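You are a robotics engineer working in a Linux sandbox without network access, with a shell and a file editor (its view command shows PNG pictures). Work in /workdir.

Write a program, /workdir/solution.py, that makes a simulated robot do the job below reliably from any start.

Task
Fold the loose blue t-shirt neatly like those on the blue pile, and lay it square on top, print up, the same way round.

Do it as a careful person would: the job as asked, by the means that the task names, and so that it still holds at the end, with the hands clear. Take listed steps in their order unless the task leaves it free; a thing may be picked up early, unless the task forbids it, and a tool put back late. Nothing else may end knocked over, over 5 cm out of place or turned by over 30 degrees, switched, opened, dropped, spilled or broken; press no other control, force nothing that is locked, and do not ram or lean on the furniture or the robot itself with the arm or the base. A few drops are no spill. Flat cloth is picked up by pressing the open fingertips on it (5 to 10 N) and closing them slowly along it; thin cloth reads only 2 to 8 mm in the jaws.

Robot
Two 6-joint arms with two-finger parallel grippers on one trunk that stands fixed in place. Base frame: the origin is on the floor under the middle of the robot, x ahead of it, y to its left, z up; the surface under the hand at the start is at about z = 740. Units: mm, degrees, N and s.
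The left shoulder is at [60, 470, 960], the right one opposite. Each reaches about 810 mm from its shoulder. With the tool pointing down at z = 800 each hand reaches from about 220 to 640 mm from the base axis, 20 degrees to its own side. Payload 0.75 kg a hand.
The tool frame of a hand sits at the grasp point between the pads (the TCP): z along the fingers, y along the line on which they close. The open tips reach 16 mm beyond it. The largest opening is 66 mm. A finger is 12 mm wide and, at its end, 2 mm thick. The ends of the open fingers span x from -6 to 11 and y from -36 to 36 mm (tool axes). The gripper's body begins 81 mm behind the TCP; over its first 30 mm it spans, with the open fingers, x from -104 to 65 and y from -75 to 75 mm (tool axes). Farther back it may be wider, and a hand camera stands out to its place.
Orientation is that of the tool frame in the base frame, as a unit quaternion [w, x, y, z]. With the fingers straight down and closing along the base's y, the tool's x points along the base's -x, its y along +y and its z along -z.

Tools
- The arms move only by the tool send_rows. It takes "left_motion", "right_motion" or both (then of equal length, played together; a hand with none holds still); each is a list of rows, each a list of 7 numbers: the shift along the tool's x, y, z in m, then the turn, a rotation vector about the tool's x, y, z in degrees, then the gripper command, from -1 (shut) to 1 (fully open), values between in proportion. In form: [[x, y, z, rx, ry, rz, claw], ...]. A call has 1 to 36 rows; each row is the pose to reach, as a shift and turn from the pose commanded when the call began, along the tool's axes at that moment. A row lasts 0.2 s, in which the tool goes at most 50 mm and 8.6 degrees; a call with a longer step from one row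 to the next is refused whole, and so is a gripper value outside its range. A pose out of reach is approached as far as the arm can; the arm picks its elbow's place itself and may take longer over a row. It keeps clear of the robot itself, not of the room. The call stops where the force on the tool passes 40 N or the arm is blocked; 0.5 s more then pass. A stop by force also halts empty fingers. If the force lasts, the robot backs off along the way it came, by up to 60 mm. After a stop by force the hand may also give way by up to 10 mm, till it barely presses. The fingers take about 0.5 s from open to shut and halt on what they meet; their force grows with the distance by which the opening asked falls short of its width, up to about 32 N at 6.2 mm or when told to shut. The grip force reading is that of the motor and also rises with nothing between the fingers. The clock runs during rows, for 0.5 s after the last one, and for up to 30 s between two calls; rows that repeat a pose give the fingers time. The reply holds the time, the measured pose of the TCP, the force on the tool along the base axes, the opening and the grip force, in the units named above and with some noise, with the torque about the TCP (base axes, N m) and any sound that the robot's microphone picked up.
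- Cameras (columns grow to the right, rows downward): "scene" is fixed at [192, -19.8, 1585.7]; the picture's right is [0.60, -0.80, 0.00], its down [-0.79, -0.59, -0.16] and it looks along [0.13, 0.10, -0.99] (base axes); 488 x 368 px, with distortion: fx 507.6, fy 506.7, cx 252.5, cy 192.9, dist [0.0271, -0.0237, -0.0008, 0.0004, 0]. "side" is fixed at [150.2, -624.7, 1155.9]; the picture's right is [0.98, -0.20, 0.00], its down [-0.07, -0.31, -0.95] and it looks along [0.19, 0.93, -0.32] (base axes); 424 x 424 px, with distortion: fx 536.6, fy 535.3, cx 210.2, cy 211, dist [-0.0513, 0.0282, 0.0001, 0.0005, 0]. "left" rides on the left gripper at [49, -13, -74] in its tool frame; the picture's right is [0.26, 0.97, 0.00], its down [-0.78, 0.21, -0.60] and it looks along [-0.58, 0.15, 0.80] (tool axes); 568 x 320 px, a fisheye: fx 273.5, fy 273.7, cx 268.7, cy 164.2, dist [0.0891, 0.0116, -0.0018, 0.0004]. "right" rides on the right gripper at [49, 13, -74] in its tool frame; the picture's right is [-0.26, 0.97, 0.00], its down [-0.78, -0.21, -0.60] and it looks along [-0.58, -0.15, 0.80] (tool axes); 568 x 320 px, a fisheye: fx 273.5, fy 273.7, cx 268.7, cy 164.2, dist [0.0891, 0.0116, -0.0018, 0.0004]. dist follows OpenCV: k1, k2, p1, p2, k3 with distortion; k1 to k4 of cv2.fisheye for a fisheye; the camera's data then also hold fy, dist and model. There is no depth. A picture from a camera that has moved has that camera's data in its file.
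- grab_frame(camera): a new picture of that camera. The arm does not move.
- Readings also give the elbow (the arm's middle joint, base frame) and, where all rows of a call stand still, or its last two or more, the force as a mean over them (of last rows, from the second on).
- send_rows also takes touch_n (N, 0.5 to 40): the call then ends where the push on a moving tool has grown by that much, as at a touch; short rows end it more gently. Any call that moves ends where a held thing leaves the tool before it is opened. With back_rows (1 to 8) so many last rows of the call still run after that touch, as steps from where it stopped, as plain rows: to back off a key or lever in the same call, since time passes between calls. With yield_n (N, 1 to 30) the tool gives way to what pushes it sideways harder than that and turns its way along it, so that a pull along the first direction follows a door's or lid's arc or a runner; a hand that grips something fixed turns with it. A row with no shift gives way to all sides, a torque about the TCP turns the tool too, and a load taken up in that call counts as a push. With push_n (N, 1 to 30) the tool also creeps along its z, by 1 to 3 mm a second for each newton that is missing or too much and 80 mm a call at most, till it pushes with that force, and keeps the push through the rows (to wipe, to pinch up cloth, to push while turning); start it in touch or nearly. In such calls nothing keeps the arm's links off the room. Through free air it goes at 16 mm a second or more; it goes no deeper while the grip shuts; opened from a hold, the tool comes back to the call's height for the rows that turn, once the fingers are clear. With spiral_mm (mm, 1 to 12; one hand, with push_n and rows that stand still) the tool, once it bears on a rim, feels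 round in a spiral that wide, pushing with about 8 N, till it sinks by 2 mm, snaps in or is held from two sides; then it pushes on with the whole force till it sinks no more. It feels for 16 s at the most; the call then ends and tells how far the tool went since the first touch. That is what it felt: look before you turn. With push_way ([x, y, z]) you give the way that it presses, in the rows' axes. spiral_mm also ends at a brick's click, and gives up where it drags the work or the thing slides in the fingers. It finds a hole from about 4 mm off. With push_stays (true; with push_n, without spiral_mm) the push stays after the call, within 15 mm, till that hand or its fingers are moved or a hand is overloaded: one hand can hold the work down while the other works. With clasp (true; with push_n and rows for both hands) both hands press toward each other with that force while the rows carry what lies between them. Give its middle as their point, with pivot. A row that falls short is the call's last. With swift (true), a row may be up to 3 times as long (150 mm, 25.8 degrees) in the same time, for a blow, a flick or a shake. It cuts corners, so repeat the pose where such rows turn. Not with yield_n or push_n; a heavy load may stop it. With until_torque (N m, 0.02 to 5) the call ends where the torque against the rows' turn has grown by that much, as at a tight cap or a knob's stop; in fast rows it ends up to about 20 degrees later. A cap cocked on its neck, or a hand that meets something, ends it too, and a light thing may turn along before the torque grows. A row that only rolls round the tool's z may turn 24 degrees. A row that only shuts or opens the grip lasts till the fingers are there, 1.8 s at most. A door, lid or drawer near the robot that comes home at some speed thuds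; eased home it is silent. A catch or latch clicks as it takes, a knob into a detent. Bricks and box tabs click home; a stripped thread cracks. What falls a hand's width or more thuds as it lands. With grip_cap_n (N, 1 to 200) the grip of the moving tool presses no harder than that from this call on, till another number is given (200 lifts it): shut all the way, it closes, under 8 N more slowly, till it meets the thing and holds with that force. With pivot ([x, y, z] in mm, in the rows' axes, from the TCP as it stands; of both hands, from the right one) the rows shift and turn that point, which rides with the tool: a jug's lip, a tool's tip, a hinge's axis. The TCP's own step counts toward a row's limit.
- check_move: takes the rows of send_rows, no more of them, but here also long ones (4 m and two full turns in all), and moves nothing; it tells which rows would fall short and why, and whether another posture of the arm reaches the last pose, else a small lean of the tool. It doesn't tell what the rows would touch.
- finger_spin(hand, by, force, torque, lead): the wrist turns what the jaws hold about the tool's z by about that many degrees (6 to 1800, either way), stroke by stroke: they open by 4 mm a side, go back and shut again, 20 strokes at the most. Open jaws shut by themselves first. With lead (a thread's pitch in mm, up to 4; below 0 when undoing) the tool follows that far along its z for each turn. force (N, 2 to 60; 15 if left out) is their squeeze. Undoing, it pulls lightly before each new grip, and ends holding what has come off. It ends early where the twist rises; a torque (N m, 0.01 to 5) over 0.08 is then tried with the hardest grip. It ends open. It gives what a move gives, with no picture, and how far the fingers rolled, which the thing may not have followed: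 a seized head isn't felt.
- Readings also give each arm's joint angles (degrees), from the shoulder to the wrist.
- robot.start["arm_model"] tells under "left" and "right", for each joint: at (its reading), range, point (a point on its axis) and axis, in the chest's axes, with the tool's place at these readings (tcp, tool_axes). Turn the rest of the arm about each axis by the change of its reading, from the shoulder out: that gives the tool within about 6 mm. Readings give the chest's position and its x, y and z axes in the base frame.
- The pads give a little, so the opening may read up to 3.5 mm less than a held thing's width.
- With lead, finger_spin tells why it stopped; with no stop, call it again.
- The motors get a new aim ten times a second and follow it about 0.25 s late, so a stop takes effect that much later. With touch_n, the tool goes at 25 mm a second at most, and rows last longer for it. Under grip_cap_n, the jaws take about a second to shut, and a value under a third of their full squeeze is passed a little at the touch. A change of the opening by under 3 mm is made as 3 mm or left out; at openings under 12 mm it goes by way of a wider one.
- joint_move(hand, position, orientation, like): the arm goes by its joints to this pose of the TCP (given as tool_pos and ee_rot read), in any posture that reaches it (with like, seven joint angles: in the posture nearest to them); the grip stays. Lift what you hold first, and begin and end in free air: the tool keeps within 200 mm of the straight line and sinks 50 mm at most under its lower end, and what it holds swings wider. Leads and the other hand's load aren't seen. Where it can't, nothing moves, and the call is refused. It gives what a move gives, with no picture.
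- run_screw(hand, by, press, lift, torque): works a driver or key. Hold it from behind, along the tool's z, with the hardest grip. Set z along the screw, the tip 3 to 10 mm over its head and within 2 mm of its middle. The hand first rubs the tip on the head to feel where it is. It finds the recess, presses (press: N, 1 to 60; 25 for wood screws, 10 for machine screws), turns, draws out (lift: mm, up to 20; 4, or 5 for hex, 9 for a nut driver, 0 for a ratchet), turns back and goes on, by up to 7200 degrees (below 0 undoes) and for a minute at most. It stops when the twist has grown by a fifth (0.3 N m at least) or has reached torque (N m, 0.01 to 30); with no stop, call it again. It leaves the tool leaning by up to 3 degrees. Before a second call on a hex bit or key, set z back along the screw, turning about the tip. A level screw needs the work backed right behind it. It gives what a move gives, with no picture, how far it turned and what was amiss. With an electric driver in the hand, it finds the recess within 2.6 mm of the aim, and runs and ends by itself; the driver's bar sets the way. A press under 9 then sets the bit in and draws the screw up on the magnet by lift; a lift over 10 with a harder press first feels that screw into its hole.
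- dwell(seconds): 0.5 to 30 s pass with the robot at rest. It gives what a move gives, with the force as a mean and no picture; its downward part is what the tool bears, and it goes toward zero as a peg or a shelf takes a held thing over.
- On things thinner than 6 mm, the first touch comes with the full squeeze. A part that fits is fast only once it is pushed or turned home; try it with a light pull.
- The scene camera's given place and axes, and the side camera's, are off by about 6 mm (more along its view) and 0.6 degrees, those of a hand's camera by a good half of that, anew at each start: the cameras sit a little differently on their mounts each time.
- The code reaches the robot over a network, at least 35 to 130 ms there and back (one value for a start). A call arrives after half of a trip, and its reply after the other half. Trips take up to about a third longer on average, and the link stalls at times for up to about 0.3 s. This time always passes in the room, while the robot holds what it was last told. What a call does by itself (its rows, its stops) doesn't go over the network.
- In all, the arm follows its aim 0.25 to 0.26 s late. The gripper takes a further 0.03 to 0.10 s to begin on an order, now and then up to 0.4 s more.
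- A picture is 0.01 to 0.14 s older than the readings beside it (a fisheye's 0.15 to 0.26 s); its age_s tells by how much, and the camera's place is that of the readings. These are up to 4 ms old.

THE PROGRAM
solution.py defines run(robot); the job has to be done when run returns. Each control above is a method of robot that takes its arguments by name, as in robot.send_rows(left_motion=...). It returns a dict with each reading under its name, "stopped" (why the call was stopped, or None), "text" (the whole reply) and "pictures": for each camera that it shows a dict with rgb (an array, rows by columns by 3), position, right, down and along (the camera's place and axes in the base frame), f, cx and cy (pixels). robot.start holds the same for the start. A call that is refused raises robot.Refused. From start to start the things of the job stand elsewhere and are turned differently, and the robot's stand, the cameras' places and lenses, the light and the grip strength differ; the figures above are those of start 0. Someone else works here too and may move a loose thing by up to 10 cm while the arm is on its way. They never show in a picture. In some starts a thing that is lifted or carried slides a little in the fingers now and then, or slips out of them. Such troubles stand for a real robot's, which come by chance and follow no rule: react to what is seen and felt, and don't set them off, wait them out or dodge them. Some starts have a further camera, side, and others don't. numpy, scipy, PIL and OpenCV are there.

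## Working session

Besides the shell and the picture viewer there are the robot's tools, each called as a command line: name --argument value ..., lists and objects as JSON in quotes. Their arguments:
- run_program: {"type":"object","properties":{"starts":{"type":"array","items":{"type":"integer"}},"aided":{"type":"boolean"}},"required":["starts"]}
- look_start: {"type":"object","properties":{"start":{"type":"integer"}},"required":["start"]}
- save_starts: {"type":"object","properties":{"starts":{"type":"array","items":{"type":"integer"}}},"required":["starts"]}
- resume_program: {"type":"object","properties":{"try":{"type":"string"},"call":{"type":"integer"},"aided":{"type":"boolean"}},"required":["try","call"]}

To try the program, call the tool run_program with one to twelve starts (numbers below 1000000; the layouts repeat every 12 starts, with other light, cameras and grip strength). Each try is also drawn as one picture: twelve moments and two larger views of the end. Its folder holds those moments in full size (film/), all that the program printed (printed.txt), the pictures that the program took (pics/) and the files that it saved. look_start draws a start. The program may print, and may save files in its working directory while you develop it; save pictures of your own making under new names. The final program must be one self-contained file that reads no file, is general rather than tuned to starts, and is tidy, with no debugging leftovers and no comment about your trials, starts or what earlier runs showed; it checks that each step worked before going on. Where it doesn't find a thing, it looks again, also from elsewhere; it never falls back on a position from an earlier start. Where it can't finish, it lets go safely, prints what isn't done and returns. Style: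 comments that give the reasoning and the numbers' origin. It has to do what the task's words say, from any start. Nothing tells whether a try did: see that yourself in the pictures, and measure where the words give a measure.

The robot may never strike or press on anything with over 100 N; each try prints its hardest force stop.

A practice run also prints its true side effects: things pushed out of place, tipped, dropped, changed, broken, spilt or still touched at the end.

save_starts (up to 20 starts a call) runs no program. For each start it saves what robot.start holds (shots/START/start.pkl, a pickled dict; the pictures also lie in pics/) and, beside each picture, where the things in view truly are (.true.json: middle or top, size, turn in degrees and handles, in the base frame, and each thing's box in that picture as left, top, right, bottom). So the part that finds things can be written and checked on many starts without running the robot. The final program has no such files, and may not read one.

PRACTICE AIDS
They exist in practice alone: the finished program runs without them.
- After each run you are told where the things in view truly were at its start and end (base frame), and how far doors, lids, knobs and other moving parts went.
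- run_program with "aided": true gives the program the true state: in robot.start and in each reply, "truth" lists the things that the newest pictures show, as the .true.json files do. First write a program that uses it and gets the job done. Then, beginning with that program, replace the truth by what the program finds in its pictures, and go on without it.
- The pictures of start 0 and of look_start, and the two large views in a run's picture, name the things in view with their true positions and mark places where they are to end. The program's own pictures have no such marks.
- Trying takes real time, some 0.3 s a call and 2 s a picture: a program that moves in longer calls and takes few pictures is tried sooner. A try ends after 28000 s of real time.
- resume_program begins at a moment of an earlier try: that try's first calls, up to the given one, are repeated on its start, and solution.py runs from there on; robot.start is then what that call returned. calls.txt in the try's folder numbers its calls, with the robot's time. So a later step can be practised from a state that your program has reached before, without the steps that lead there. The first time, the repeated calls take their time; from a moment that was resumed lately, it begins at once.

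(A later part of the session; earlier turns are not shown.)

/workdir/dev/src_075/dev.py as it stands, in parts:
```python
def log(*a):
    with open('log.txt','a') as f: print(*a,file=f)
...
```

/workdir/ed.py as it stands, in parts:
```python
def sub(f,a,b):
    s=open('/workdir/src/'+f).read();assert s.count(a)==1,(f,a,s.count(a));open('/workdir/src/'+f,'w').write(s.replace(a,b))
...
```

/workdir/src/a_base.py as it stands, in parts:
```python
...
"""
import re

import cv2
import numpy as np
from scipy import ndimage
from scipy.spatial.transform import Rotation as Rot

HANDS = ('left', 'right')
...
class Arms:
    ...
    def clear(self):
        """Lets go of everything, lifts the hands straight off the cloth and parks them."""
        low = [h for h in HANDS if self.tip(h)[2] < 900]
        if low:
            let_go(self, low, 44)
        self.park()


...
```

```bash
cd /workdir && sed -n 420,780p solution.py
```

```text
    """How far the rim (in a frame's axes) lies to that side of the axis, round a."""
    near = rim[(abs(rim[:, 0] - a) < span) & (side * rim[:, 1] > 0)]
    if len(near) < span:
        raise Trouble('an edge of the shirt is missing')
    return float(np.median(side * near[:, 1]))



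def centred(frame, rim, stations):
    """frame, moved onto the line midway between the rim's sides at these two distances along it."""
    near, far = [(side_at(rim, 1, a) - side_at(rim, -1, a)) / 2 for a in stations]
    return frame.moved(stations[0], near, bearing((stations[1] - stations[0], far - near))).moved(-stations[0], 0)


def look_down(arms, place, heading=0):
    """A picture from straight above this place; the left camera looks down when its hand leans by 45 degrees.

    It looks between the open fingers, which leave about 300 mm free along the heading.
    """
    rot = posture(90 + heading, -45)
    tip = np.r_[place[:2], 1130] - rot.apply(CAMERA)
    # Coming always from the same side, the joints' play lies the same way in each picture.
    arms.play({'left': [pose('left', tip + (40, -40, -30), posture(80 + heading, -37), 66),
                        pose('left', tip, rot, 66)]})
    return arms.picture('left')


def find(arms, outline, frame, reach, turn=16, z=TABLE + 2):
    """Locates the shirt in the scene camera's picture, or else in one from the left hand. Gives that picture too."""
    try:
        picture = arms.picture('scene')
        return locate(picture, outline, frame, reach, turn, z), picture
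    except Trouble:
        picture = look_down(arms, frame(outline[:, 0].max() / 2, 0))
        arms.park(['left'])
        return locate(picture, outline, frame, reach, turn + 12, z), picture

# ---------------------------------------------------------------- gripping

class Spot:
    """A place at the cloth's edge, and how a hand stands over it.

    The joints' readings are off by a centimetre or two at the tips, differently in each posture.
    The hand's camera shares that error, so a close-up of the spot gives the frame in which this
    hand, in this posture, truly meets it.

    The jaws close across the outline at its point edge, one finger bite millimetres on the cloth.
    The tips meet something at the height top, and the outline lies at the height z. The hand leans
    by least degrees or more, and hovers higher by thick. It is rolled by roll degrees so that the
    outer finger reaches the table beside thick cloth. A straight edge tells only the offset across it.
    """

    def __init__(self, hand, outline, frame, edge, azimuth, opening, bite,
                 top=CLOTH, z=TABLE + 2, least=0, thick=0, roll=1, straight=False):
        self.hand, self.outline, self.frame, self.edge = hand, outline, frame, np.array(edge, float)
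        self.azimuth, self.opening, self.top, self.z = azimuth, opening, top, z
        self.least, self.thick, self.roll, self.straight = least, thick, roll, straight
        across = unit(azimuth + 90)[:2]
        self.inward = across * np.sign(across @ (outline.mean(axis=0) - self.edge))
        self.at = self.edge + (bite - opening / 2) * self.inward
        self.rot, self.lag, self.rise, self.got = None, np.zeros(3), 0.0, None

    def place(self, z=0.0):
        return self.frame(*self.at, z)

    def stand(self, spare=4):
        """Chooses the posture. Far out, the hand turns toward its arm's line, along which it can lean."""
        if self.rot is not None and in_reach(self.hand, self.place(TABLE - 10), self.rot):
            return
        wish = self.frame.heading + self.azimuth
        toward = np.sign(bearing(self.place() - SHOULDER[self.hand]) - wish)
        options = [(turn, level_posture(self.hand, self.place(), wish + toward * turn, self.least, spare))
                   for turn in range(0, 36, 5)]
        options = [(turn + tilt_of(rot), turn, rot) for turn, rot in options if rot is not None]
        if not options:
            raise Trouble('a place to grip is out of reach')
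        _, turn, self.rot = min(options, key=lambda option: option[0])
        self.azimuth += toward * turn

    def above(self, heights):
        self.stand()
        rot = Rot.from_rotvec(unit(self.frame.heading + bearing(self.inward) - 90) * np.radians(self.roll)) * self.rot
        levels = [self.top + self.rise + up + self.thick * (up > 20) for up in heights]
        return [pose(self.hand, self.place(z) - self.lag, rot, self.opening) for z in levels]

    def look(self, arms):
        """Moves the frame to where the hand's camera sees the outline. Gives how far that was."""
        frame, fit = match(arms.picture(self.hand), self.outline, self.frame, self.edge, 80, 36,
                           range(-12, 13, 2), 1, z=self.z + self.rise, focus=40)
        shift = frame(*self.edge) - self.frame(*self.edge)
        if self.straight:
            inward = self.inward @ self.frame.axes[:2]
            shift = inward * (inward @ shift)
        if fit < 0.7:
            raise Trouble('the cloth is not where it was seen')
        self.frame = self.frame.shifted(shift)
        return np.linalg.norm(shift)


def sight(arms, spot, approach):
    """Hovers over the spot until its place, as this hand reads it, has settled."""
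    for _ in range(3):
        arms.play({spot.hand: spot.above(approach)})
        if spot.look(arms) < 14:
            break
        approach = approach[-1:]
    return spot.frame(*spot.edge)


def softness(hand, tip):
    """For each newton an arm gives 1 mm when stretched out, and a third of that near the shoulder."""
    return np.clip(np.linalg.norm((tip - SHOULDER[hand])[:2]) / 520, 0.3, 1.1)


def press_down(arms, hands, force):
    """Lowers the hands until they read that force.

    Friction alone can read nearly as much, so the arm must also have given by 8 mm, or read 6 N more.
    """
    for _ in range(12):
        short = {h: force - arms.press(h) for h in hands}
        short = {h: n for h, n in short.items() if n > (1.5 if arms.lag(h)[2] > 8 else -6) and arms.lag(h)[2] < 18}
        if not short:
            return
        arms.play({h: [pose(h, *arms.nudge(h, (0, 0, -softness(h, arms.tip(h)) * np.clip(n, 3.5, 7))))]
                   for h, n in short.items()})


def easing(arms, hand):
    """How far to raise a pressing hand before it shuts: the tips' friction adds twice the push to the force read."""
    given = arms.lag(hand)[2] - 8 * softness(hand, arms.tip(hand))
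    return np.clip(min(0.6 * (arms.press(hand) - 13), given), 0, 4)


def back_off(arms, spots):
    """On the way up a hand trails its command by as much as 20 mm, so it is sent well above the cloth."""
    let_go(arms, [s.hand for s in spots], spots[0].opening, 55 + spots[0].thick)


def touch(arms, spots, force, within, approach):
    """Sets the open tips on the spots, by the hands' cameras.

    The camera looks at a slant, so a wrong height puts the cloth in a wrong place. The look from
    above is therefore checked by one taken in touch, where the height is known.
    """
    arms.play({s.hand: s.above(approach) for s in spots})
    for s in spots:
        if s.look(arms) > 30:       # nearly as far as one look searches
            sight(arms, s, approach[-1:])
        # Pressing makes the tips skid about 2 mm away from the shoulder.
        s.lag = arms.lag(s.hand) * [1, 1, 0] + 2 * unit(bearing(s.place() - SHOULDER[s.hand]))
    for slack in (1, 1.3, 2, 3):
        arms.play({s.hand: s.above((22, 12, 3, -7 * softness(s.hand, s.place()))) for s in spots})
        press_down(arms, [s.hand for s in spots], force)
        again = []
        for s in spots:
            s.rise, s.lag = arms.tip(s.hand)[2] - s.top, arms.lag(s.hand) * [1, 1, 0]
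            if not s.thick:
                s.look(arms)
            miss = (s.above([0])[0][0] - arms.goal[s.hand][0])[:2]
            if np.linalg.norm(miss) > within * slack:
                again.append(s)
        spots = again
        if not spots:
            return
        back_off(arms, spots)
    raise Trouble('the cloth could not be aimed at')


def pinch(arms, spots, within=6, thinnest=1.0, give=0):
    """Presses the open tips on the spots and shuts them; a hand that got nothing tries again.

    The tips are set within so many millimetres of their places, and move inward by give as they shut.
    """
    approach, stops = (90, 50, 24), 0
    for force in (12, 13, 14, 14):      # as read; some of it is the joints' friction
        touch(arms, spots, force, within, approach)
        approach = (24,)
        for s in spots:
            s.got = s.frame.local(arms.tip(s.hand))
        ease = {s.hand: easing(arms, s.hand) + 3 * stops for s in spots}
        try:
            arms.play({s.hand: [arms.nudge(s.hand, np.r_[give * s.inward, ease[s.hand]] @ s.frame.axes, 0)]
                       for s in spots}, grip_cap_n=25)
            # A row that also moves does not wait for the fingers.
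            if give or any(ease.values()):
                arms.play({s.hand: [arms.goal[s.hand]] * 4 for s in spots})
        except Trouble:
            # A fingertip has snagged, and the stop has halted the fingers: begin again.
            back_off(arms, spots)
            stops += 1
            continue
        # Empty jaws read 0; one fold of this cloth reads more than 1 mm.
        spots = [s for s in spots if arms.width(s.hand) < thinnest]
        if not spots:
            return
        # A hand is truly rolled by up to 6 degrees from its reading, so one finger may have hovered.
        # Shutting draws the hand toward the other one, which bore the load.
        for s in spots:
            drawn_in = (s.frame.local(arms.tip(s.hand)) - s.got) @ s.inward - give
            s.at, s.roll = s.at + 3 * s.inward, s.roll + (5 if drawn_in > 0 else -5)
        back_off(arms, spots)
    raise Trouble('the cloth could not be pinched')


def unmoved(arms, outline, frame, within, z=TABLE + 2):
    """Checks that nobody has shifted the shirt since it was seen in frame. The hands may hide most of it."""
    middle = (outline[:, 0].max() / 2, 0)
    now, fit = match(arms.picture('scene'), outline, frame, middle, middle[0] + 100, 110, (-8, -4, 0, 4, 8), 4, z)
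    if fit > 0.85 and np.linalg.norm(now(*middle) - frame(*middle)) > within:
        raise Trouble('the shirt was moved')

# ----------------------------------------------------------------- folding

# The shirts on the pile are 189 mm wide. The sleeves make the shoulder end spread again after the fold.
HALF_WIDTHS = np.array([94, 89])
SHOULDER_AT = 424       # from the hem to where a side fold meets the shoulder
SHIFTED = 120           # how far to search, since someone may move the shirt by 100 mm
LEAD = 6                # the tow onto the pile shifts the upper half on the lower, so it is laid this far to the left
# The way of the shoulder corners in the half fold, as distance from the hem and height. A higher arc
# lets the sleeves swing out, and a lower one drags the lower half along. It ends 50 mm short.
HALF_FOLD = np.array([(400, 12), (398, 60), (390, 105), (340, 114), (200, 110), (139, 105),
                      (114, 92), (98, 60), (90, 30)], float)
# Cloth grips cloth better than the table, so the upper half is lifted off the lower before it is moved on.
# Each step is a share of the move, a give toward the fold that keeps the cloth slack, and a height.
HOP = [(0, 8, 30), (0, 20, 62), (0.5, 22, 68), (1, 24, 62), (1, 8, 30), (1, 0, 0)]


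def hand_on(side):
    return 'left' if side > 0 else 'right'


def dragged(frame, held, pull, spread, middle=240):
    """Where cloth gets to when its point held is pulled along: a plate with even friction.

    The middle of its weight lies so far along its axis, and the weight a mean of spread from there.
    """
    for _ in range(6):
        arm, step = frame(*held) - frame(middle, 0), pull / 6
        turn = np.degrees(np.cross(arm, step)[2] / (spread ** 2 + arm @ arm))
        frame = Frame(frame(*held) + step, frame.heading + turn).moved(-held[0], -held[1])
    return frame


def drag(arms, hand, pull, turn):
    tip, rot, _ = arms.goal[hand]
    arms.play({hand: [pose(hand, tip + pull * u, Rot.from_euler('z', turn * u, degrees=True) * rot)
                      for u in np.linspace(0, 1, 3 + int(np.linalg.norm(pull) / 15))]})


def mirror(point, line):
    """Where point gets to by a fold along the line through two points."""
    across = unit(bearing(line[1] - line[0]) + 90)[:2]
    return point - 2 * across * (across @ (point - line[0]))


def side_fold(widths, side):
    return np.c_[(0, SHOULDER_AT), side * widths]


def fold_side(arms, frame, outline, side, widths, centre):
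    """Turns one side over the back by its cuff; the rest of that side follows like a page.

    widths are those to be left at the hem and at the shoulder. With centre, the shirt is first
    pulled by that cuff to the middle between the arms.
    """
    hand = hand_on(side)
    # Across the cuff, one finger 11 mm off the cloth and one 23 mm on it. More stays curled up.
    cuff = Spot(hand, SHIRT, frame, (315, 237.5 * side), 28 * side, 34, 23)
    pinch(arms, [cuff])
    unmoved(arms, outline, frame, 14)
    held, offset = cuff.got + 17 * cuff.inward, cuff.frame.origin - frame.origin
    arms.play({hand: [pose(hand, cuff.frame(*cuff.got, CLOTH + cuff.rise + 10), cuff.rot)]})
    pull = np.array([0, -frame(SHOULDER_AT, 0)[1] / 1.1, 0])    # the shirt turns a little as it comes
    if centre and side * pull[1] > 15:
        goal = dragged(frame, held, pull, 155)
        drag(arms, hand, pull, goal.heading - frame.heading)
        frame = locate(arms.picture('scene'), outline, goal, 60)

    # The cloth needs 14 mm to turn up into the jaws, and the fold is laid 13 mm wide. An arc only 32 mm high,
    # ending 7 mm toward the collar, keeps the side taut, so that the fold rolls right down to the hem.
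    # The cuff is let go 18 mm up, clear of the layers under it, and the second one a sleeve's thickness higher.
    start, begun = arms.goal[hand][0], bearing(arms.goal[hand][1].apply([-1, 0, 0]))
    end = mirror(held, side_fold(widths, side)) + (7, (14 + 13) * side)
    end = frame(*end, CLOTH + cuff.rise + 18 + 4 * centre) + offset
    arms.play({hand: [pose(hand, start + (end - start) * (1 - np.cos(u * np.pi)) / 2 + [0, 0, 32 * np.sin(u * np.pi)],
                           posture(begun + (frame.heading - 28 * side - begun) * u))
                      for u in np.linspace(0, 1, 17)]})

    # A fold can be drawn in but not pushed out. That is why it is laid wide, and now drawn in by sight.
    for tries in range(3):
        picture = arms.picture('scene')
        frame = locate(picture, outline, frame, 30, skip=side)
        a, width = edge_beyond(picture, frame.moved(0, 0, 90 * side), (50, 220), -side * np.arange(20, 400))
        lies = line_through(-side * a, width, (0, SHOULDER_AT), widths)
        pull = mirror(held, side_fold(np.minimum(lies, widths), side)) - mirror(held, side_fold(lies, side))
        if (lies - widths).max() < 6 or tries == 2:
            break
        drag(arms, hand, pull @ frame.axes[:2] * min(1, 25 / np.linalg.norm(pull)), 0)
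    let_go(arms, [hand], 34)
    arms.park([hand])
    # The hands' errors are their own, so the mean of both cuffs' offsets is that of the scene camera.
    learnt = offset / 2 if centre else offset
    arms.scene_error += learnt
    return frame.shifted(learnt), lies


def one_side_folded(side, widths):
    """The outline with that side folded in, to these widths from the hem to the shoulder."""
    return np.r_[np.c_[np.linspace(0, SHOULDER_AT, len(widths)), widths], SHIRT[5:]] * [1, side]


def fold_first_side(arms):
    # The search spans all the table on which both hands can work.
    frame, _ = find(arms, SHIRT, Frame((220, 0), 0), 200, 48)
    # A hand reaches across the shirt only if it lies toward that hand's side.
    side = 1 if frame(330, 0)[1] > 0 else -1
    return side, *fold_side(arms, frame, SHIRT, side, HALF_WIDTHS, False)


def fold_second_side(arms, side, frame, lies):
    """Folds the side opposite to this one, so far that the two together leave the right width."""
    outline = one_side_folded(side, lies)
    frame, picture = find(arms, outline, frame, SHIFTED)
    frame = locate(picture, SHIRT, frame, 9, 2, skip=side)
    rim = silhouette(picture, outline, frame)
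    first = np.array([side_at(rim, side, a) for a in (40, 200, 360)])
    widths = np.clip(2 * HALF_WIDTHS - first[[0, 2]], HALF_WIDTHS - 6, HALF_WIDTHS + 4)
    return fold_side(arms, frame, one_side_folded(side, first), -side, widths, True)[0]


def find_strip(arms, frame):
    """The frame of the shirt with both sides folded (origin at the middle of the hem), and its rim."""
    frame, picture = find(arms, STRIP, frame, SHIFTED, z=TABLE + 8)
    for _ in range(2):
        rim = silhouette(picture, STRIP, frame)
        frame = centred(frame, rim, (70, 360)).moved(np.median(rim[(abs(rim[:, 1]) < 60) & (rim[:, 0] < 200), 0]), 0)
    rim = silhouette(picture, STRIP, frame)
    return frame, rim


def off_station(frame, spare, margin=0):
    """By how many millimetres the strip misses the place where both hands can fold it in half.

    Leaning as far as it may, a hand reaches 712 mm from its shoulder, of which 24 are kept for
    its error. At the hem it must keep off the base plate.
    """
    far = max(np.linalg.norm((frame(410, 80 * SIDE[h]) - SHOULDER[h])[:2]) for h in HANDS) - 688 + margin
    near = 175 - min(frame(0, l)[0] for l in (-80, 80))
    return np.linalg.norm(np.maximum([far + spare, near + spare, 3 * (abs(frame.heading) - 9) + spare], 0))


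def draw_back(arms, frame, margin):
    """Pulls the strip by a corner of the hem until its far end is in reach. Pushed cloth would buckle."""
    frame, rim = find_strip(arms, frame)
    for _ in range(3):
        if off_station(frame, 0, margin) < 2:
            break
        # Of the pulls that lead away from the cloth, the shortest that leaves 9 mm to spare.
        plans = [(side, length * unit(frame.heading + side * slant)) for side in (1, -1)
                 for length in range(10, 130, 5) for slant in range(90, 201, 10)]
```

```bash
cd /workdir && sed -n 780,1130p solution.py
```

```text
                 for length in range(10, 130, 5) for slant in range(90, 201, 10)]
        side, pull = min(plans, key=lambda plan: 0.1 * np.linalg.norm(plan[1])
                         + off_station(dragged(frame, (35, 80 * plan[0]), plan[1], 125), 9, margin))
        goal, width = dragged(frame, (35, 80 * side), pull, 125), side_at(rim, side, 35)
        if off_station(goal, 0, margin) > off_station(frame, 0, margin) - 2:
            break
        corner = Spot(hand_on(side), rim, frame, (35, width * side), -180 * side, 36, 24,
                      z=TABLE + 6, least=16, roll=2, straight=True)
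        pinch(arms, [corner], within=9)
        arms.play({corner.hand: [pose(corner.hand, corner.frame(*corner.got, CLOTH + corner.rise + 10), corner.rot)]})
        drag(arms, corner.hand, pull, goal.heading - frame.heading)
        let_go(arms, [corner.hand], 36)
        arms.park([corner.hand])
        frame, rim = find_strip(arms, goal)
    return frame, rim


def upper_half(arms, frame):
    """The frame of the fold, and how far each held corner has still to go toward the hem."""
    picture = arms.picture('scene')
    # The round fold stands out most 15 mm up. The rainbow before it has colours like the table's.
    l, ends = edge_beyond(picture, frame, (150, 320), np.arange(-75, 76), TABLE + 15, last=True)
    l, ends = l[ends > ends.max(initial=0) - 25], ends[ends > ends.max(initial=0) - 25]
    ends = line_through(l, ends, (40, -40), np.full(2, np.median(ends) if len(l) else 240))
    fold = frame.moved(ends.mean(), 0, 180)
    # The hem gets hidden, so the rainbow tells the upper half's length.
    mark = rainbow(picture, fold, TABLE + 28, [0]).origin[0]
    # At 63 mm from the fold, the shoulders just cover the hem. The fold rolls half as far as the corners go.
    return fold, np.clip(2 * (63 - mark + ends - ends.mean()), 0, 70)


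def misalignment(arms, frame, rim, corners):
    """How far each held corner lies to the left of its place over the lower half's edge, by that hand's camera."""
    aside = []
    for s in corners:
        side, tip = SIDE[s.hand], frame.local(arms.tip(s.hand))
        _, edge = edge_beyond(arms.picture(s.hand), frame.moved(0, 0, 90 * side), (45, 150),
                              -side * (tip[0] + np.arange(-35, 20)), TABLE + 5)
        # The corner belongs as far inside that edge as it was taken, and 9 mm more, which the jaws have gathered.
        inside = side_at(rim, side, 385) - side * s.got[1] + 9
        aside.append(tip[1] - LEAD - side * (np.median(edge) - inside) if len(edge) > 5 else np.nan)
    # Where the upper half hides one edge, the other tells the part of the error that both hands share.
    seen = np.abs(aside) < 22
    return np.where(seen, aside, 0.6 * np.sum(aside, where=seen)).clip(-12, 12)


def take_corners(arms, frame):
    """Pinches both shoulder corners. If that fails they may lie farther out than they look, and are drawn nearer."""
    for margin in (4, 18, 30):
        frame, rim = draw_back(arms, frame, margin)
        # Along each corner's diagonal, and deep enough to take the folded-in shoulder too.
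        corners = [Spot(hand_on(side), rim, frame, rim[np.argmax(rim @ unit(45 * side)[:2])], -45 * side, 44, 32,
                        z=TABLE + 7) for side in (1, -1)]
        try:
            # The thick corner curls up round a pressing finger, which blurs the look taken in touch.
            pinch(arms, corners, within=13, thinnest=1.8)
            return frame, rim, corners
        except Trouble as trouble:
            arms.clear()
    raise Trouble('the shoulder corners could not be taken')


def carry_corner(frame, corner):
    """The poses in which a hand carries its shoulder corner over toward the hem."""
    side, path = SIDE[corner.hand], []
    lengths = np.r_[0, np.cumsum(np.linalg.norm(np.diff(HALF_FOLD, axis=0), axis=1))]
    begin, end = HALF_FOLD[[0, -1], 0]
    taken = corner.frame(*corner.got, corner.rise)
    # Each corner lands 6 mm farther in than it was, and flies 6 more inside, so that the shoulders stay slack.
    landing = frame(begin + end - corner.got[0], corner.got[1] + LEAD - 6 * side)
    for length in np.linspace(0, lengths[-1], 24):
        a, up = (np.interp(length, lengths, column) for column in HALF_FOLD.T)
        u = (begin - a) / (begin - end)
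        tip = (1 - u) * taken + u * landing + [0, -6 * side * np.sin(u * np.pi), CLOTH + up]
        # Each hand turns as its corner does, and lands leaning inward, which keeps the two apart.
        k = min(u / 0.8, 1)
        tilt = tilt_of(corner.rot) * (1 - k) + 34 * k + 8 * np.sin(k * np.pi)
        path.append(pose(corner.hand, tip, posture(frame.heading + corner.azimuth * (1 - k) - 128 * side * k, tilt)))
    return path


def fold_in_half(arms, frame):
    """Lays the collar end over the hem, by both shoulder corners, which brings the print up."""
    frame, rim, corners = take_corners(arms, frame)
    unmoved(arms, STRIP, frame, 32, TABLE + 8)
    arms.play({corner.hand: carry_corner(frame, corner) for corner in corners})

    # The strip slides as its end is lifted, so the corners land short and then go on by sight.
    aside = misalignment(arms, frame, rim, corners)
    for tries in range(3):
        fold, ahead = upper_half(arms, frame)
        if tries == 2 or (tries and ahead.max() < 14):
            break
        arms.play({h: [pose(h, *arms.nudge(h, np.array([give - u * by, -u * off, up]) @ frame.axes))
                       for u, give, up in HOP] for h, by, off in zip(HANDS, ahead, aside)})
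        aside = np.zeros(2)
    let_go(arms, HANDS, 34, away={h: 22 * unit(frame.heading + 135 * SIDE[h]) for h in HANDS})
    # Up and outward first, so that the hands pass neither over the shirt nor by each other as they turn back.
    arms.play({h: [pose(h, frame(120, SIDE[h] * 170, CLOTH + 170), posture(frame.heading - 110 * SIDE[h], 36), 34)]
               for h in HANDS})
    arms.park()
    return fold


# ------------------------------------------------------------------ laying

# The frame of a folded shirt has its origin in the middle of the fold and heads for the collar.
FOLDED = mirrored([(0, 94.5), (205, 94.5), (217, 68), (229, 53), (218, 25), (215, 0)])
# The shirts on the pile have rounder corners, and their rims stand out most 8 mm under their tops.
PILE = mirrored([(0, 60), (4, 78), (14, 84), (25, 86), (196, 91), (208, 68), (219, 52), (209, 25), (206, 0)])
PILE_TOP = TABLE + 62       # three shirts of 21 mm
PILE_RIM = PILE_TOP - 8
# Lifted by its side, the shirt's open corner droops, and the pile's wall would tuck it under. So the
# shirt is towed on this much too far out, where that corner hangs past the pile, and drawn back after.
OVERHANG = 52
BALANCE = 102       # from the fold to abreast of the middle of the weight
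# The towing tips' height over the pile's top, by their place across it: they rise just before its wall
# at -95, high enough to lift the shirt's leading side over it, while the rest still trails on the table.
CLIMB = [(-150, -37), (-130, 10), (-110, 45), (-85, 62), (-50, 62), (20, 55)]


def find_packet(arms, frame):
    """The frame and the rim of the folded shirt, which lies about in this frame, and the picture of it."""
    frame, picture = find(arms, FOLDED, frame, SHIFTED, 32, TABLE + 14)
    rim = silhouette(picture, FOLDED, frame, TABLE + 14)
    fold = np.median(rim[(abs(rim[:, 1]) < 60) & (rim[:, 0] < 100), 0])
    return frame.moved(fold, 0), rim - (fold, 0), picture


def find_mark(arms, frame):
    """Checks that the shirt lies folded with its print up. Gives its frame, and the rainbow's place in that."""
    frame, _, picture = find_packet(arms, frame)
    return frame, rainbow(picture, frame, TABLE + 28).origin[:2]


def find_pile(arms):
    """The frame of the pile's top shirt, to within the few centimetres that a hand's camera is off."""
    # The scene camera seldom sees the pile. These views cover the left hand's reach beside the shirt.
    for place in ((380, 460), (380, 660), (560, 460), (560, 660), (380, 280)):
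        for _ in range(3):
            picture = look_down(arms, place)
            guess = Frame(place, 0).moved(-115, 0)
            frame, fit = match(picture, PILE, guess, (115, 0), 260, 180, range(-90, 90, 6), 6, PILE_RIM)
            if fit < 0.6 or np.linalg.norm(frame(115, 0)[:2] - place) < 45:
                break
            place = frame(115, 0)[:2]
        frame, fit = match(picture, PILE, frame, (115, 0), 170, 12, np.arange(-6, 6.1), 1.5, PILE_RIM)
        if fit > 0.8:
            # The rainbow stands 55 mm from the fold; the other way round it would lie beyond the middle.
            if rainbow(picture, frame, PILE_TOP).origin[0] > 100:
                raise Trouble('the pile heads toward the robot')
            return frame
    raise Trouble('the pile was not found')


def survey_pile(arms, frame):
    """The pile's frame as the left hand reads it in the posture in which it lays the shirt down."""
    far = Spot('left', PILE, frame, (196, 91), 0, 66, 43, PILE_TOP, PILE_RIM)
    shoulder = sight(arms, far, (120, 70, 30))
    near = Spot('left', PILE, far.frame, (40, 86.5), 0, 66, 43, PILE_TOP, PILE_RIM, straight=True)
    heading = bearing(shoulder - sight(arms, near, (30,))) - bearing(far.edge - near.edge)
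    arms.play({'left': near.above([90])})
    return Frame(shoulder, heading).moved(*-far.edge)


def turn_round(arms, frame, pile):
    """Tows the shirt by the middle of its fold to the pile's right, and swings it round there.

    It follows like a trailer whose axle lies 165 mm behind the hand. So the way is planned for that
    axle: a swing to face the goal, a straight run, and a swing to the pile's heading.
    """
    arms.park(['left'])
    frame, rim, _ = find_packet(arms, frame)
    grip = Spot('left', rim, frame, (0, 0), -270, 44, 27, z=TABLE + 12, thick=30, roll=4, straight=True)
    pinch(arms, [grip], within=7)
    unmoved(arms, FOLDED, frame, 36, TABLE + 14)
    # 315 mm from the pile's axis, the swinging hand clears it. From 410 to 560 mm out it is off the plate, in reach.
    drawbar, beside = 165, -315
    start, goal = grip.frame(drawbar + grip.got[0], grip.got[1]), pile(drawbar + OVERHANG, beside)
    goal[0] = np.clip(goal[0], 410, 560)
    while pile.local(goal)[1] > beside:
        goal[1] -= 2
    # The shirt trails the hand's swing by 8 degrees. Headed farther to the right, its side would be out of reach.
    way, heading = bearing(goal - start), max(pile.heading, -8)
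    axles = ([(start, t) for t in np.linspace(frame.heading - 180, way, 8)]
             + [(start + (goal - start) * u, way) for u in np.linspace(0, 1, 10)[1:]]
             + [(goal, t) for t in np.linspace(way, heading + 188, 22)[1:]])
    arms.play({'left': [pose('left', axle + drawbar * unit(t) + [0, 0, TABLE + 25], posture(t - 90), spare=35)
                        for axle, t in axles]})
    let_go(arms, ['left'], 40, away={'left': 22 * unit(heading + 188)})
    arms.play({'left': [pose('left', np.r_[goal[:2], TABLE + 190], posture(20), 66)]})
    arms.park(['left'])
    return Frame(goal, heading).moved(-drawbar, 0)


def take_side(arms, frame, rim):
    """Pinches both halves at the shirt's left side, abreast of the middle of its weight."""
    # A straight side does not tell the place along it, so the hand first sights the fold's corner.
    corner = Spot('left', rim, frame, (0, side_at(rim, 1, 30)), 0, 44, 26, z=TABLE + 18, thick=30, roll=4)
    sight(arms, corner, (90, 50, 24))
    grip = Spot('left', rim, corner.frame, (BALANCE, side_at(rim, 1, BALANCE)), 0, 66, 56,
                z=TABLE + 12, thick=30, roll=4, straight=True)
    # One half alone reads about 4 mm in the jaws, and would be pulled off the other.
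    pinch(arms, [grip], within=7, thinnest=5.5, give=10)
    unmoved(arms, FOLDED, frame, 36, TABLE + 14)
    return grip


def tow_onto(arms, frame, pile):
    """Tows the shirt by its side up onto the pile. Held so, it has its axle 130 mm behind the hand."""
    frame, rim, _ = find_packet(arms, frame)
    pile = survey_pile(arms, pile)
    grip = take_side(arms, frame, rim)
    drawbar, last = 130, grip.got[1] + 3        # the shirt draws the pile's top one a little way along
    begun, arrive = grip.frame.heading + 90, pile.heading + 90
    start = grip.frame(*grip.got) - drawbar * unit(begun)
    end = pile(grip.got[0] + OVERHANG, last) - drawbar * unit(arrive)
    # The axle runs on a Bezier curve that does its turning early, on the table, and meets the pile square.
    u, span = np.linspace(0, 1, 200)[:, None], np.linalg.norm(end - start)
    axle = ((1 - u) ** 3 * start + 3 * u * (1 - u) ** 2 * (start + 0.2 * span * unit(begun))
            + 3 * u ** 2 * (1 - u) * (end - 0.6 * span * unit(arrive)) + u ** 3 * end)
    travel = np.array([bearing(step) for step in np.gradient(axle, axis=0)])
    tips = axle + drawbar * np.array([unit(t) for t in travel])
    # The hand stays high to the last, so that the shirt bears lightly on the pile. It ends a shirt's thickness up.
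    tips[:, 2] = PILE_TOP + np.interp(pile.local(tips)[:, 1], *np.transpose(CLIMB + [(last - 18, 48), (last, 18)]))
    length = np.r_[0, np.cumsum(np.linalg.norm(np.diff(tips, axis=0), axis=1))]
    picks = np.searchsorted(length, np.linspace(0, length[-1] - 1e-6, 2 + int(length[-1] / 34)))
    arms.play({'left': [pose('left', tips[i], posture(travel[i] - 90 + grip.azimuth), spare=35) for i in picks]})
    let_go(arms, ['left'], 40, away={'left': 28 * unit(arrive)})
    return pile


def on_pile(picture, pile, mark):
    """The shirt's frame in the pile's axes.

    Blue on blue its fold is hard to see, but its rainbow stands at mark on it, and its sides show against the table.
    """
    # Towing draws the upper half, and the rainbow with it, 4 mm toward the fold and 8 mm to the left.
    lies = rainbow(picture, pile, PILE_TOP + 28).moved(4 - mark[0], -8 - mark[1])
    for _ in range(2):
        rim = silhouette(picture, FOLDED, pile.moved(*lies.origin[:2], lies.heading), PILE_TOP + 10)
        lies = centred(lies, rim, (45, 135))
    # The towed side lies higher, and so looks 4 mm wider than it is.
    return lies.moved(0, -2)


def misfit(lies):
    """How far the corners of a shirt with this frame, in the pile's axes, are from lying evenly on it."""
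    corners = FOLDED[[0, 1, -2, -1]]
    return np.linalg.norm(lies(*corners.T)[:, :2] - corners, axis=1)


def best_draw(lies):
    """The place on the fold to take, and the pull, that leave the shirt squarest. Off the middle, a pull turns it."""
    def end(l, pull):
        return dragged(lies, (18, l), pull, 65, BALANCE)

    # Each pull is made as long as it takes to bring the fold to the pile's; near a corner the grip is less sure.
    plans = [(l, np.array([-lies.origin[0], aside, 0])) for l in range(-55, 41, 5) for aside in range(-30, 31, 6)]
    plans = [(l, pull - (end(l, pull).origin[0], 0, 0)) for l, pull in plans]
    return min(plans, key=lambda plan: (misfit(end(*plan)) ** 2).mean() + (plan[0] / 8) ** 2)


def view_pile(arms, pile, mark):
    """Where the pile is in pictures from above it, by its near end, which is bare; and how the shirt lies on it."""
    picture = look_down(arms, pile(150, 12), pile.heading)
    seen, fit = match(picture, PILE, pile, (15, 0), 130, 45, range(-14, 15, 2), 1.5, PILE_RIM, focus=50)
    # The shirt on top draws that fit aside, so the bare end's own edges settle it.
    for _ in range(2):
        rim = silhouette(picture, PILE, seen, PILE_RIM)
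        end = rim[(abs(rim[:, 1]) < 60) & (rim[:, 0] < 30)]
        right, left = line_through(end[:, 1], end[:, 0], (-60, 60), np.zeros(2))
        aside = (side_at(rim, 1, 22, 8) - side_at(rim, -1, 22, 8)) / 2
        seen = seen.moved((left + right) / 2, aside, bearing((120, right - left)))
    lies = on_pile(picture, seen, mark)
    if fit < 0.7 or abs(lies(BALANCE, 0)[1]) > 60:
        raise Trouble('the shirt did not get onto the pile')
    return seen, lies


def draw_fold(arms, pile, lies):
    """Draws the shirt by its fold toward the pile's."""
    l, pull = best_draw(lies)
    # In this posture the hand finds its own frame of the pile, from the near left corner.
    grip = Spot('left', PILE, pile, (4, 80), 90, 54, 0, PILE_TOP + 12, PILE_RIM, thick=20, roll=4)
    grip.at = np.array([0, 60.0])
    sight(arms, grip, (90, 50, 24))
    # The jaws straddle the fold. The towed side lies thicker, which puts the middle of the drag 6 mm to the left.
    grip.edge, grip.straight, grip.at = np.array([0, 45.0]), True, lies(-1, l + 6)[:2]
    pinch(arms, [grip], within=7)
    # Shutting the jaws has drawn the fold 8 mm already.
    way = grip.got + np.linspace(0, pull[:2] + (8, 0), 6)
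    arms.play({'left': [pose('left', grip.frame(a, l, grip.top + grip.rise + 14), grip.rot) for a, l in way]})
    let_go(arms, ['left'], 40, 55, away={'left': -22 * pile.axes[0]})


def draw_square(arms, pile, mark):
    """Draws the shirt back until it lies square on the pile."""
    seen, lies = persist(arms, view_pile, pile, mark)
    for _ in range(3):
        if lies.origin[0] < 16:     # with less of the pile bare, the outer finger has nothing to stand on
            break
        try:
            draw_fold(arms, Frame(pile(20, 0), seen.heading).moved(-20, 0), lies)
        except Trouble as trouble:
            arms.clear()
        lies = on_pile(look_down(arms, pile(150, 12), pile.heading), seen, mark)
    # Its edges are to lie within 25 mm of the pile's.
    if np.abs(lies(*FOLDED.T)[:, :2] - FOLDED).max() > 25:
        raise Trouble('the shirt does not lie square on the pile')


# ----------------------------------------------------------------- the job

def persist(arms, step, *known):
    """Each step begins by looking, and checks what it sees. So after trouble it can let go and begin again."""
    for tries in range(3):
        try:
            return step(arms, *known)
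        except Trouble as trouble:
            if tries == 2:
                raise
            arms.clear()


def run(robot):
    arms = Arms(robot)
    undone = 'folded and laid on the pile'
    try:
        arms.park()
        side, frame, lies = persist(arms, fold_first_side)
        frame = persist(arms, fold_second_side, side, frame, lies)
        frame = persist(arms, fold_in_half, frame)
        frame, mark = persist(arms, find_mark, frame)
        undone = 'laid on the pile'
        pile = persist(arms, find_pile)
        frame = persist(arms, turn_round, frame, pile)
        pile = persist(arms, tow_onto, frame, pile)
        undone = 'laid square with the pile'
        draw_square(arms, pile, mark)
    except (Trouble, robot.Refused) as trouble:
        print(f'The shirt is not {undone}: {trouble}')
    try:
        arms.clear()
    except (Trouble, robot.Refused) as trouble:
        print(f'The hands are not parked: {trouble}')
```

```bash
cd /workdir && cat mk.py && grep -n "as trouble" src/*.py && grep -n -B4 "^def centred" src/b_see.py && cat t12.py && cat e2.py && ls runs/076_start64 runs/076_start64/pics | head -80
```

```text
import sys,pickle,glob,os
keys={tuple(pickle.load(open(f,'rb'))['left_tool_pos']):int(f.split('/')[1]) for f in glob.glob('shots/*/start.pkl')}
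fs=sorted(glob.glob('src/[a-z]_*.py'))
src=''.join(open(f).read() for f in fs)
if sys.argv[1:]==['final']:
    src=''.join(l for l in src.splitlines(True) if '#DEV' not in l)
else:
    src+=open('src/dev.py').read()+f"KEYS={keys!r}\n"+''.join(open('src/'+a+'.py').read()+'\n' for a in sys.argv[1:])
open('solution.py','w').write(src);compile(src,'s','exec')
src/d_fold.py:223:        except Trouble as trouble:
src/e_lay.py:219:        except Trouble as trouble:
src/f_run.py:10:        except Trouble as trouble:
src/f_run.py:32:    except (Trouble, robot.Refused) as trouble:
src/f_run.py:36:    except (Trouble, robot.Refused) as trouble:
183-    return float(np.median(side * near[:, 1]))
184-
185-
186-
187:def centred(frame, rim, stations):
exec(open('t10.py').read().split('ims=[];D=[]')[0])
D=[]
for r in sorted(sum((glob.glob('runs/%s*'%q) for q in sys.argv[1].split(',')),[])):
    L=open(r+'/log.txt').read()
    if 'TRUTH end' not in L or 'TRUTH over' not in L:continue
    o=[]
    for tag in('over','end'):
        c,h=truthin(L,tag);o+=[*(c[0]+c[1])/2,*(c[2]+c[3])/2]
    dr=re.findall(r'^draw (\S+) \[ *(\S+) +(\S+)',L,re.M)
    D.append(o);print(r[5:].ljust(12),np.round(o[:4]).astype(int),np.round(o[4:]).astype(int),dr,re.findall(r'^over.*lies (.*)',L,re.M))
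print(np.mean(D,0).round(),np.std(D,0).round())
# the last top views (over, end) of runs, rectified about the packet's true place, scale 1.2 px/mm
import glob,cv2,numpy as np,re,sys,ast,json
from geo import *
exec(open('src/a_base.py').read());exec(open('src/b_see.py').read())
ims=[];n=int(sys.argv[3]) if sys.argv[3:] else 2
for r in sorted(sum((glob.glob(f'runs/{q}*') for q in sys.argv[1].split(',')),[]),key=lambda r:(r[:8],int(r.split('start')[1]))):
    L=open(r+'/log.txt').read()
    m=re.findall(r'PILE end \[(\S+), (\S+), \S+ (\S+)',L)
    if not m:continue
    x,y,h=map(float,m[-1]);F=Frame((x,y),h).moved(-114.5,0)
    m0=re.findall(r'PILE \w+ \[(\S+), (\S+), \S+ (\S+)',L)
    T=ast.literal_eval(re.findall(r'TRUTH end (.*)',L)[-1]);c=F.local(np.array(T['corners'],float));c=c[np.lexsort((c[:,1]>0,c[:,0]>110))]
    print(r[5:],'drag',(F.local(np.array([x,y]))-F.local(np.array(m0[0][:2],float))).round(),round(h-float(m0[0][2])),'corners',c.round().astype(int).tolist(),'yaw',round(bearing(c[1]-c[0])-90),'hem',F.local(np.array(T['own_corners'][:2],float)).round().astype(int).tolist(),'neck',F.local(np.array(T['neck'],float)).round(),'top',T['top_z'])
    ps=[p for p in map(loadpic,sorted(glob.glob(r+'/pics/*left.png'))[1:]) if p['position'][2]>1060 and p['along'][2]<-.9]
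    for p in [ps[-2],ps[-1]][-n:]:
        im=np.ascontiguousarray(plan_view(p,np.ascontiguousarray(p['rgb'][:,:,::-1]),F.moved(125,0),822,160,1)[0][::-1,::-1])
        cv2.putText(im,r[5:8]+' '+r.split('start')[1],(3,14),0,0.45,(0,255,255),1);im[315:317,10:199]=(0,255,255);im[50:279,3:5]=(0,255,255);ims.append(im)
c=int(sys.argv[2])
while len(ims)%c:ims.append(ims[0]*0)
cv2.imwrite('m.png',np.vstack([np.hstack(ims[i:i+c]) for i in range(0,len(ims),c)]))
runs/076_start64:
calls.txt
film
film.png
log.txt
pics
printed.txt
solution.py

runs/076_start64/pics:
000_left.json
000_left.png
000_right.json
000_right.png
000_scene.json
000_scene.png
000_side.json
000_side.png
002_scene.json
002_scene.png
004_left.json
004_left.png
008_left.json
008_left.png
012_left.json
012_left.png
015_scene.json
015_scene.png
018_scene.json
018_scene.png
022_scene.json
022_scene.png
024_right.json
024_right.png
029_right.json
029_right.png
032_scene.json
032_scene.png
035_scene.json
035_scene.png
037_scene.json
037_scene.png
039_scene.json
039_scene.png
043_scene.json
043_scene.png
046_left.json
046_left.png
048_left.json
048_left.png
057_scene.json
057_scene.png
059_left.json
059_left.png
060_right.json
060_right.png
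065_left.json
065_left.png
066_right.json
066_right.png
068_scene.json
068_scene.png
071_left.json
071_left.png
072_right.json
072_right.png
073_scene.json
073_scene.png
075_scene.json
075_scene.png
080_scene.json
080_scene.png
082_left.json
082_left.png
085_scene.json
085_scene.png
087_left.json
087_left.png
092_scene.json
092_scene.png
```

```bash
cd /workdir && sed -n 218,228p src/d_fold.py && sed -n 214,226p src/e_lay.py && python - <<'E'
from ed import *
sub('b_see.py',"\n\n\n\ndef centred","\n\n\ndef centred")
import re
for f in ('d_fold.py','e_lay.py'):
    s=open('src/'+f).read()
    s2=re.sub(r"        except Trouble as trouble:\n((?:.*#DEV.*\n)*)            arms.clear\(\)",r"        except Trouble:\n            log('TROUBLE', sys.exc_info()[1])  #DEV\n            arms.clear()",s)
    print(f,s!=s2);open('src/'+f,'w').write(s2)
s=open('mk.py').read()
s=s.replace("open('solution.py','w')","import re\nsrc=re.sub(r'\\n+# -----',r'\\n\\n\\n# -----',src)\nopen('solution.py','w')")
open('mk.py','w').write(s)
E
head -20 src/dev.py; grep -n "DEV" src/a_base.py | head; python mk.py final; grep -n -B3 "^# -----" solution.py; grep -n -A2 "except Trouble" solution.py | head -40
```

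```text
        log('corners', [s.edge.round() for s in corners])  #DEV
        try:
            # The thick corner curls up round a pressing finger, which blurs the look taken in touch.
            pinch(arms, corners, within=13, thinnest=1.8)
            return frame, rim, corners
        except Trouble as trouble:
            log('TROUBLE corners', trouble)  #DEV
            arms.clear()
    raise Trouble('the shoulder corners could not be taken')


    for _ in range(3):
        if lies.origin[0] < 16:     # with less of the pile bare, the outer finger has nothing to stand on
            break
        try:
            draw_fold(arms, Frame(pile(20, 0), seen.heading).moved(-20, 0), lies)
        except Trouble as trouble:
            log('TROUBLE draw', trouble)  #DEV
            arms.clear()
        lies = on_pile(look_down(arms, pile(150, 12), pile.heading), seen, mark)
        log('lies', lies.origin[:2].round(), round(lies.heading), misfit(lies).round())  #DEV
    truth('end')  #DEV
    # Its edges are to lie within 25 mm of the pile's.
    if np.abs(lies(*FOLDED.T)[:, :2] - FOLDED).max() > 25:
d_fold.py True
e_lay.py True

def log(*a):
    with open('log.txt','a') as f: print(*a,file=f)
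def show(arms,tag,hs=HANDS):
    l=arms.last
    log(tag,'t',l['time_s'],*[f"| {h[0]} {arms.goal[h][0].round(0)} e{arms.lag(h).round(0)} F{np.round(l[h+'_contact_force'])} w{l[h+'_gripper_width']}" for h in hs])
TRUTH={};N=[0]
def dev_picture(rep):
    N[0]+='scene' in rep['pictures']
    for t in rep.get('truth',[]):
        if t['name']=='blue t-shirt':TRUTH['shirt']=t
        elif t['centre'][2]>785:TRUTH['pile']=t
def truth(tag):
    log('MARK',tag,N[0])
    if 'pile' in TRUTH and tag in('pile','pivot','over','laid','end','end2'):log('PILE',tag,TRUTH['pile']['centre'],TRUTH['pile']['yaw']+90)
    if 'shirt' in TRUTH:log('TRUTH',tag,{k:(np.round(v).astype(int).tolist()) for k,v in TRUTH['shirt'].items() if k in('corners','top_z','own_corners','neck')})
def which(robot):
    p=np.array(robot.start['left_tool_pos']);return KEYS[min(KEYS,key=lambda k:np.linalg.norm(p-k))]
MARK=[None]
def freeze(o):
159:        dev_picture(reply)  #DEV
195:        if self.last['stopped']: log('STOPPED', self.last['stopped'], self.last['text'].replace('\n', ' ; ')[:900])  #DEV
197:        if short: log('SHORT', [l for l in self.last['text'].split('\n') if 'out of reach' in l], {h: (p[-1][0].round(), tilt_of(p[-1][1]).round()) for h, p in rows.items()})  #DEV
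222:                log('REBASE', h, self.lag(h).round(), np.degrees((self.rot(h) * self.goal[h][1].inv()).magnitude()))  #DEV
24-    """A step did not work; the text says which."""
25-
26-
27:# ---------------------------------------------------------------- geometry
--
55-        return Frame(self.origin[:2] + by[:2], self.heading)
56-
57-
58:# -------------------------------------------------------------------- arms
--
243-                   for u, up, width in steps] for h in hands})
244-
245-
246:# ------------------------------------------------------------------ seeing
--
455-        return locate(picture, outline, frame, reach, turn + 12, z), picture
456-
457-
458:# ---------------------------------------------------------------- gripping
--
631-        raise Trouble('the shirt was moved')
632-
633-
634:# ----------------------------------------------------------------- folding
--
883-    return fold
884-
885-
886:# ------------------------------------------------------------------ laying
--
1091-        raise Trouble('the shirt does not lie square on the pile')
1092-
1093-
1094:# ----------------------------------------------------------------- the job
452:    except Trouble:
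453-        picture = look_down(arms, frame(outline[:, 0].max() / 2, 0))
454-        arms.park(['left'])
--
608:        except Trouble:
609-            # A fingertip has snagged, and the stop has halted the fingers: begin again.
610-            back_off(arms, spots)
--
839:        except Trouble:
840-            arms.clear()
841-    raise Trouble('the shoulder corners could not be taken')
--
1086:        except Trouble:
1087-            arms.clear()
1088-        lies = on_pile(look_down(arms, pile(150, 12), pile.heading), seen, mark)
--
1101:        except Trouble as trouble:
1102-            if tries == 2:
1103-                raise
```

```bash
cd /workdir && sed -i "s/log('TROUBLE', sys.exc_info()\[1\])/log('TROUBLE', __import__('sys').exc_info()[1])/" src/d_fold.py src/e_lay.py && sed -n 1,16p src/f_run.py && python - <<'E'
from ed import *
s=open('src/f_run.py').read()
s=s.replace("        except Trouble as trouble:\n            log(","        except Trouble:\n            trouble = __import__('sys').exc_info()[1]  #DEV\n            log(",1)
open('src/f_run.py','w').write(s)
E
python mk.py final; sed -n '/^def persist/,$p' solution.py; cp -r src dev/src_077
```

```text
# ----------------------------------------------------------------- the job

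def persist(arms, step, *known):
    """Each step begins by looking, and checks what it sees. So after trouble it can let go and begin again."""
    for tries in range(3):
        try:
            return step(arms, *known)
        except Trouble as trouble:
            log('TROUBLE', step.__name__, trouble)  #DEV
            if tries == 2:
                raise
            arms.clear()


def persist(arms, step, *known):
    """Each step begins by looking, and checks what it sees. So after trouble it can let go and begin again."""
    for tries in range(3):
        try:
            return step(arms, *known)
        except Trouble:
            if tries == 2:
                raise
            arms.clear()


def run(robot):
    arms = Arms(robot)
    undone = 'folded and laid on the pile'
    try:
        arms.park()
        side, frame, lies = persist(arms, fold_first_side)
        frame = persist(arms, fold_second_side, side, frame, lies)
        frame = persist(arms, fold_in_half, frame)
        frame, mark = persist(arms, find_mark, frame)
        undone = 'laid on the pile'
        pile = persist(arms, find_pile)
        frame = persist(arms, turn_round, frame, pile)
        pile = persist(arms, tow_onto, frame, pile)
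        undone = 'laid square with the pile'
        draw_square(arms, pile, mark)
    except (Trouble, robot.Refused) as trouble:
        print(f'The shirt is not {undone}: {trouble}')
    try:
        arms.clear()
    except (Trouble, robot.Refused) as trouble:
        print(f'The hands are not parked: {trouble}')
```

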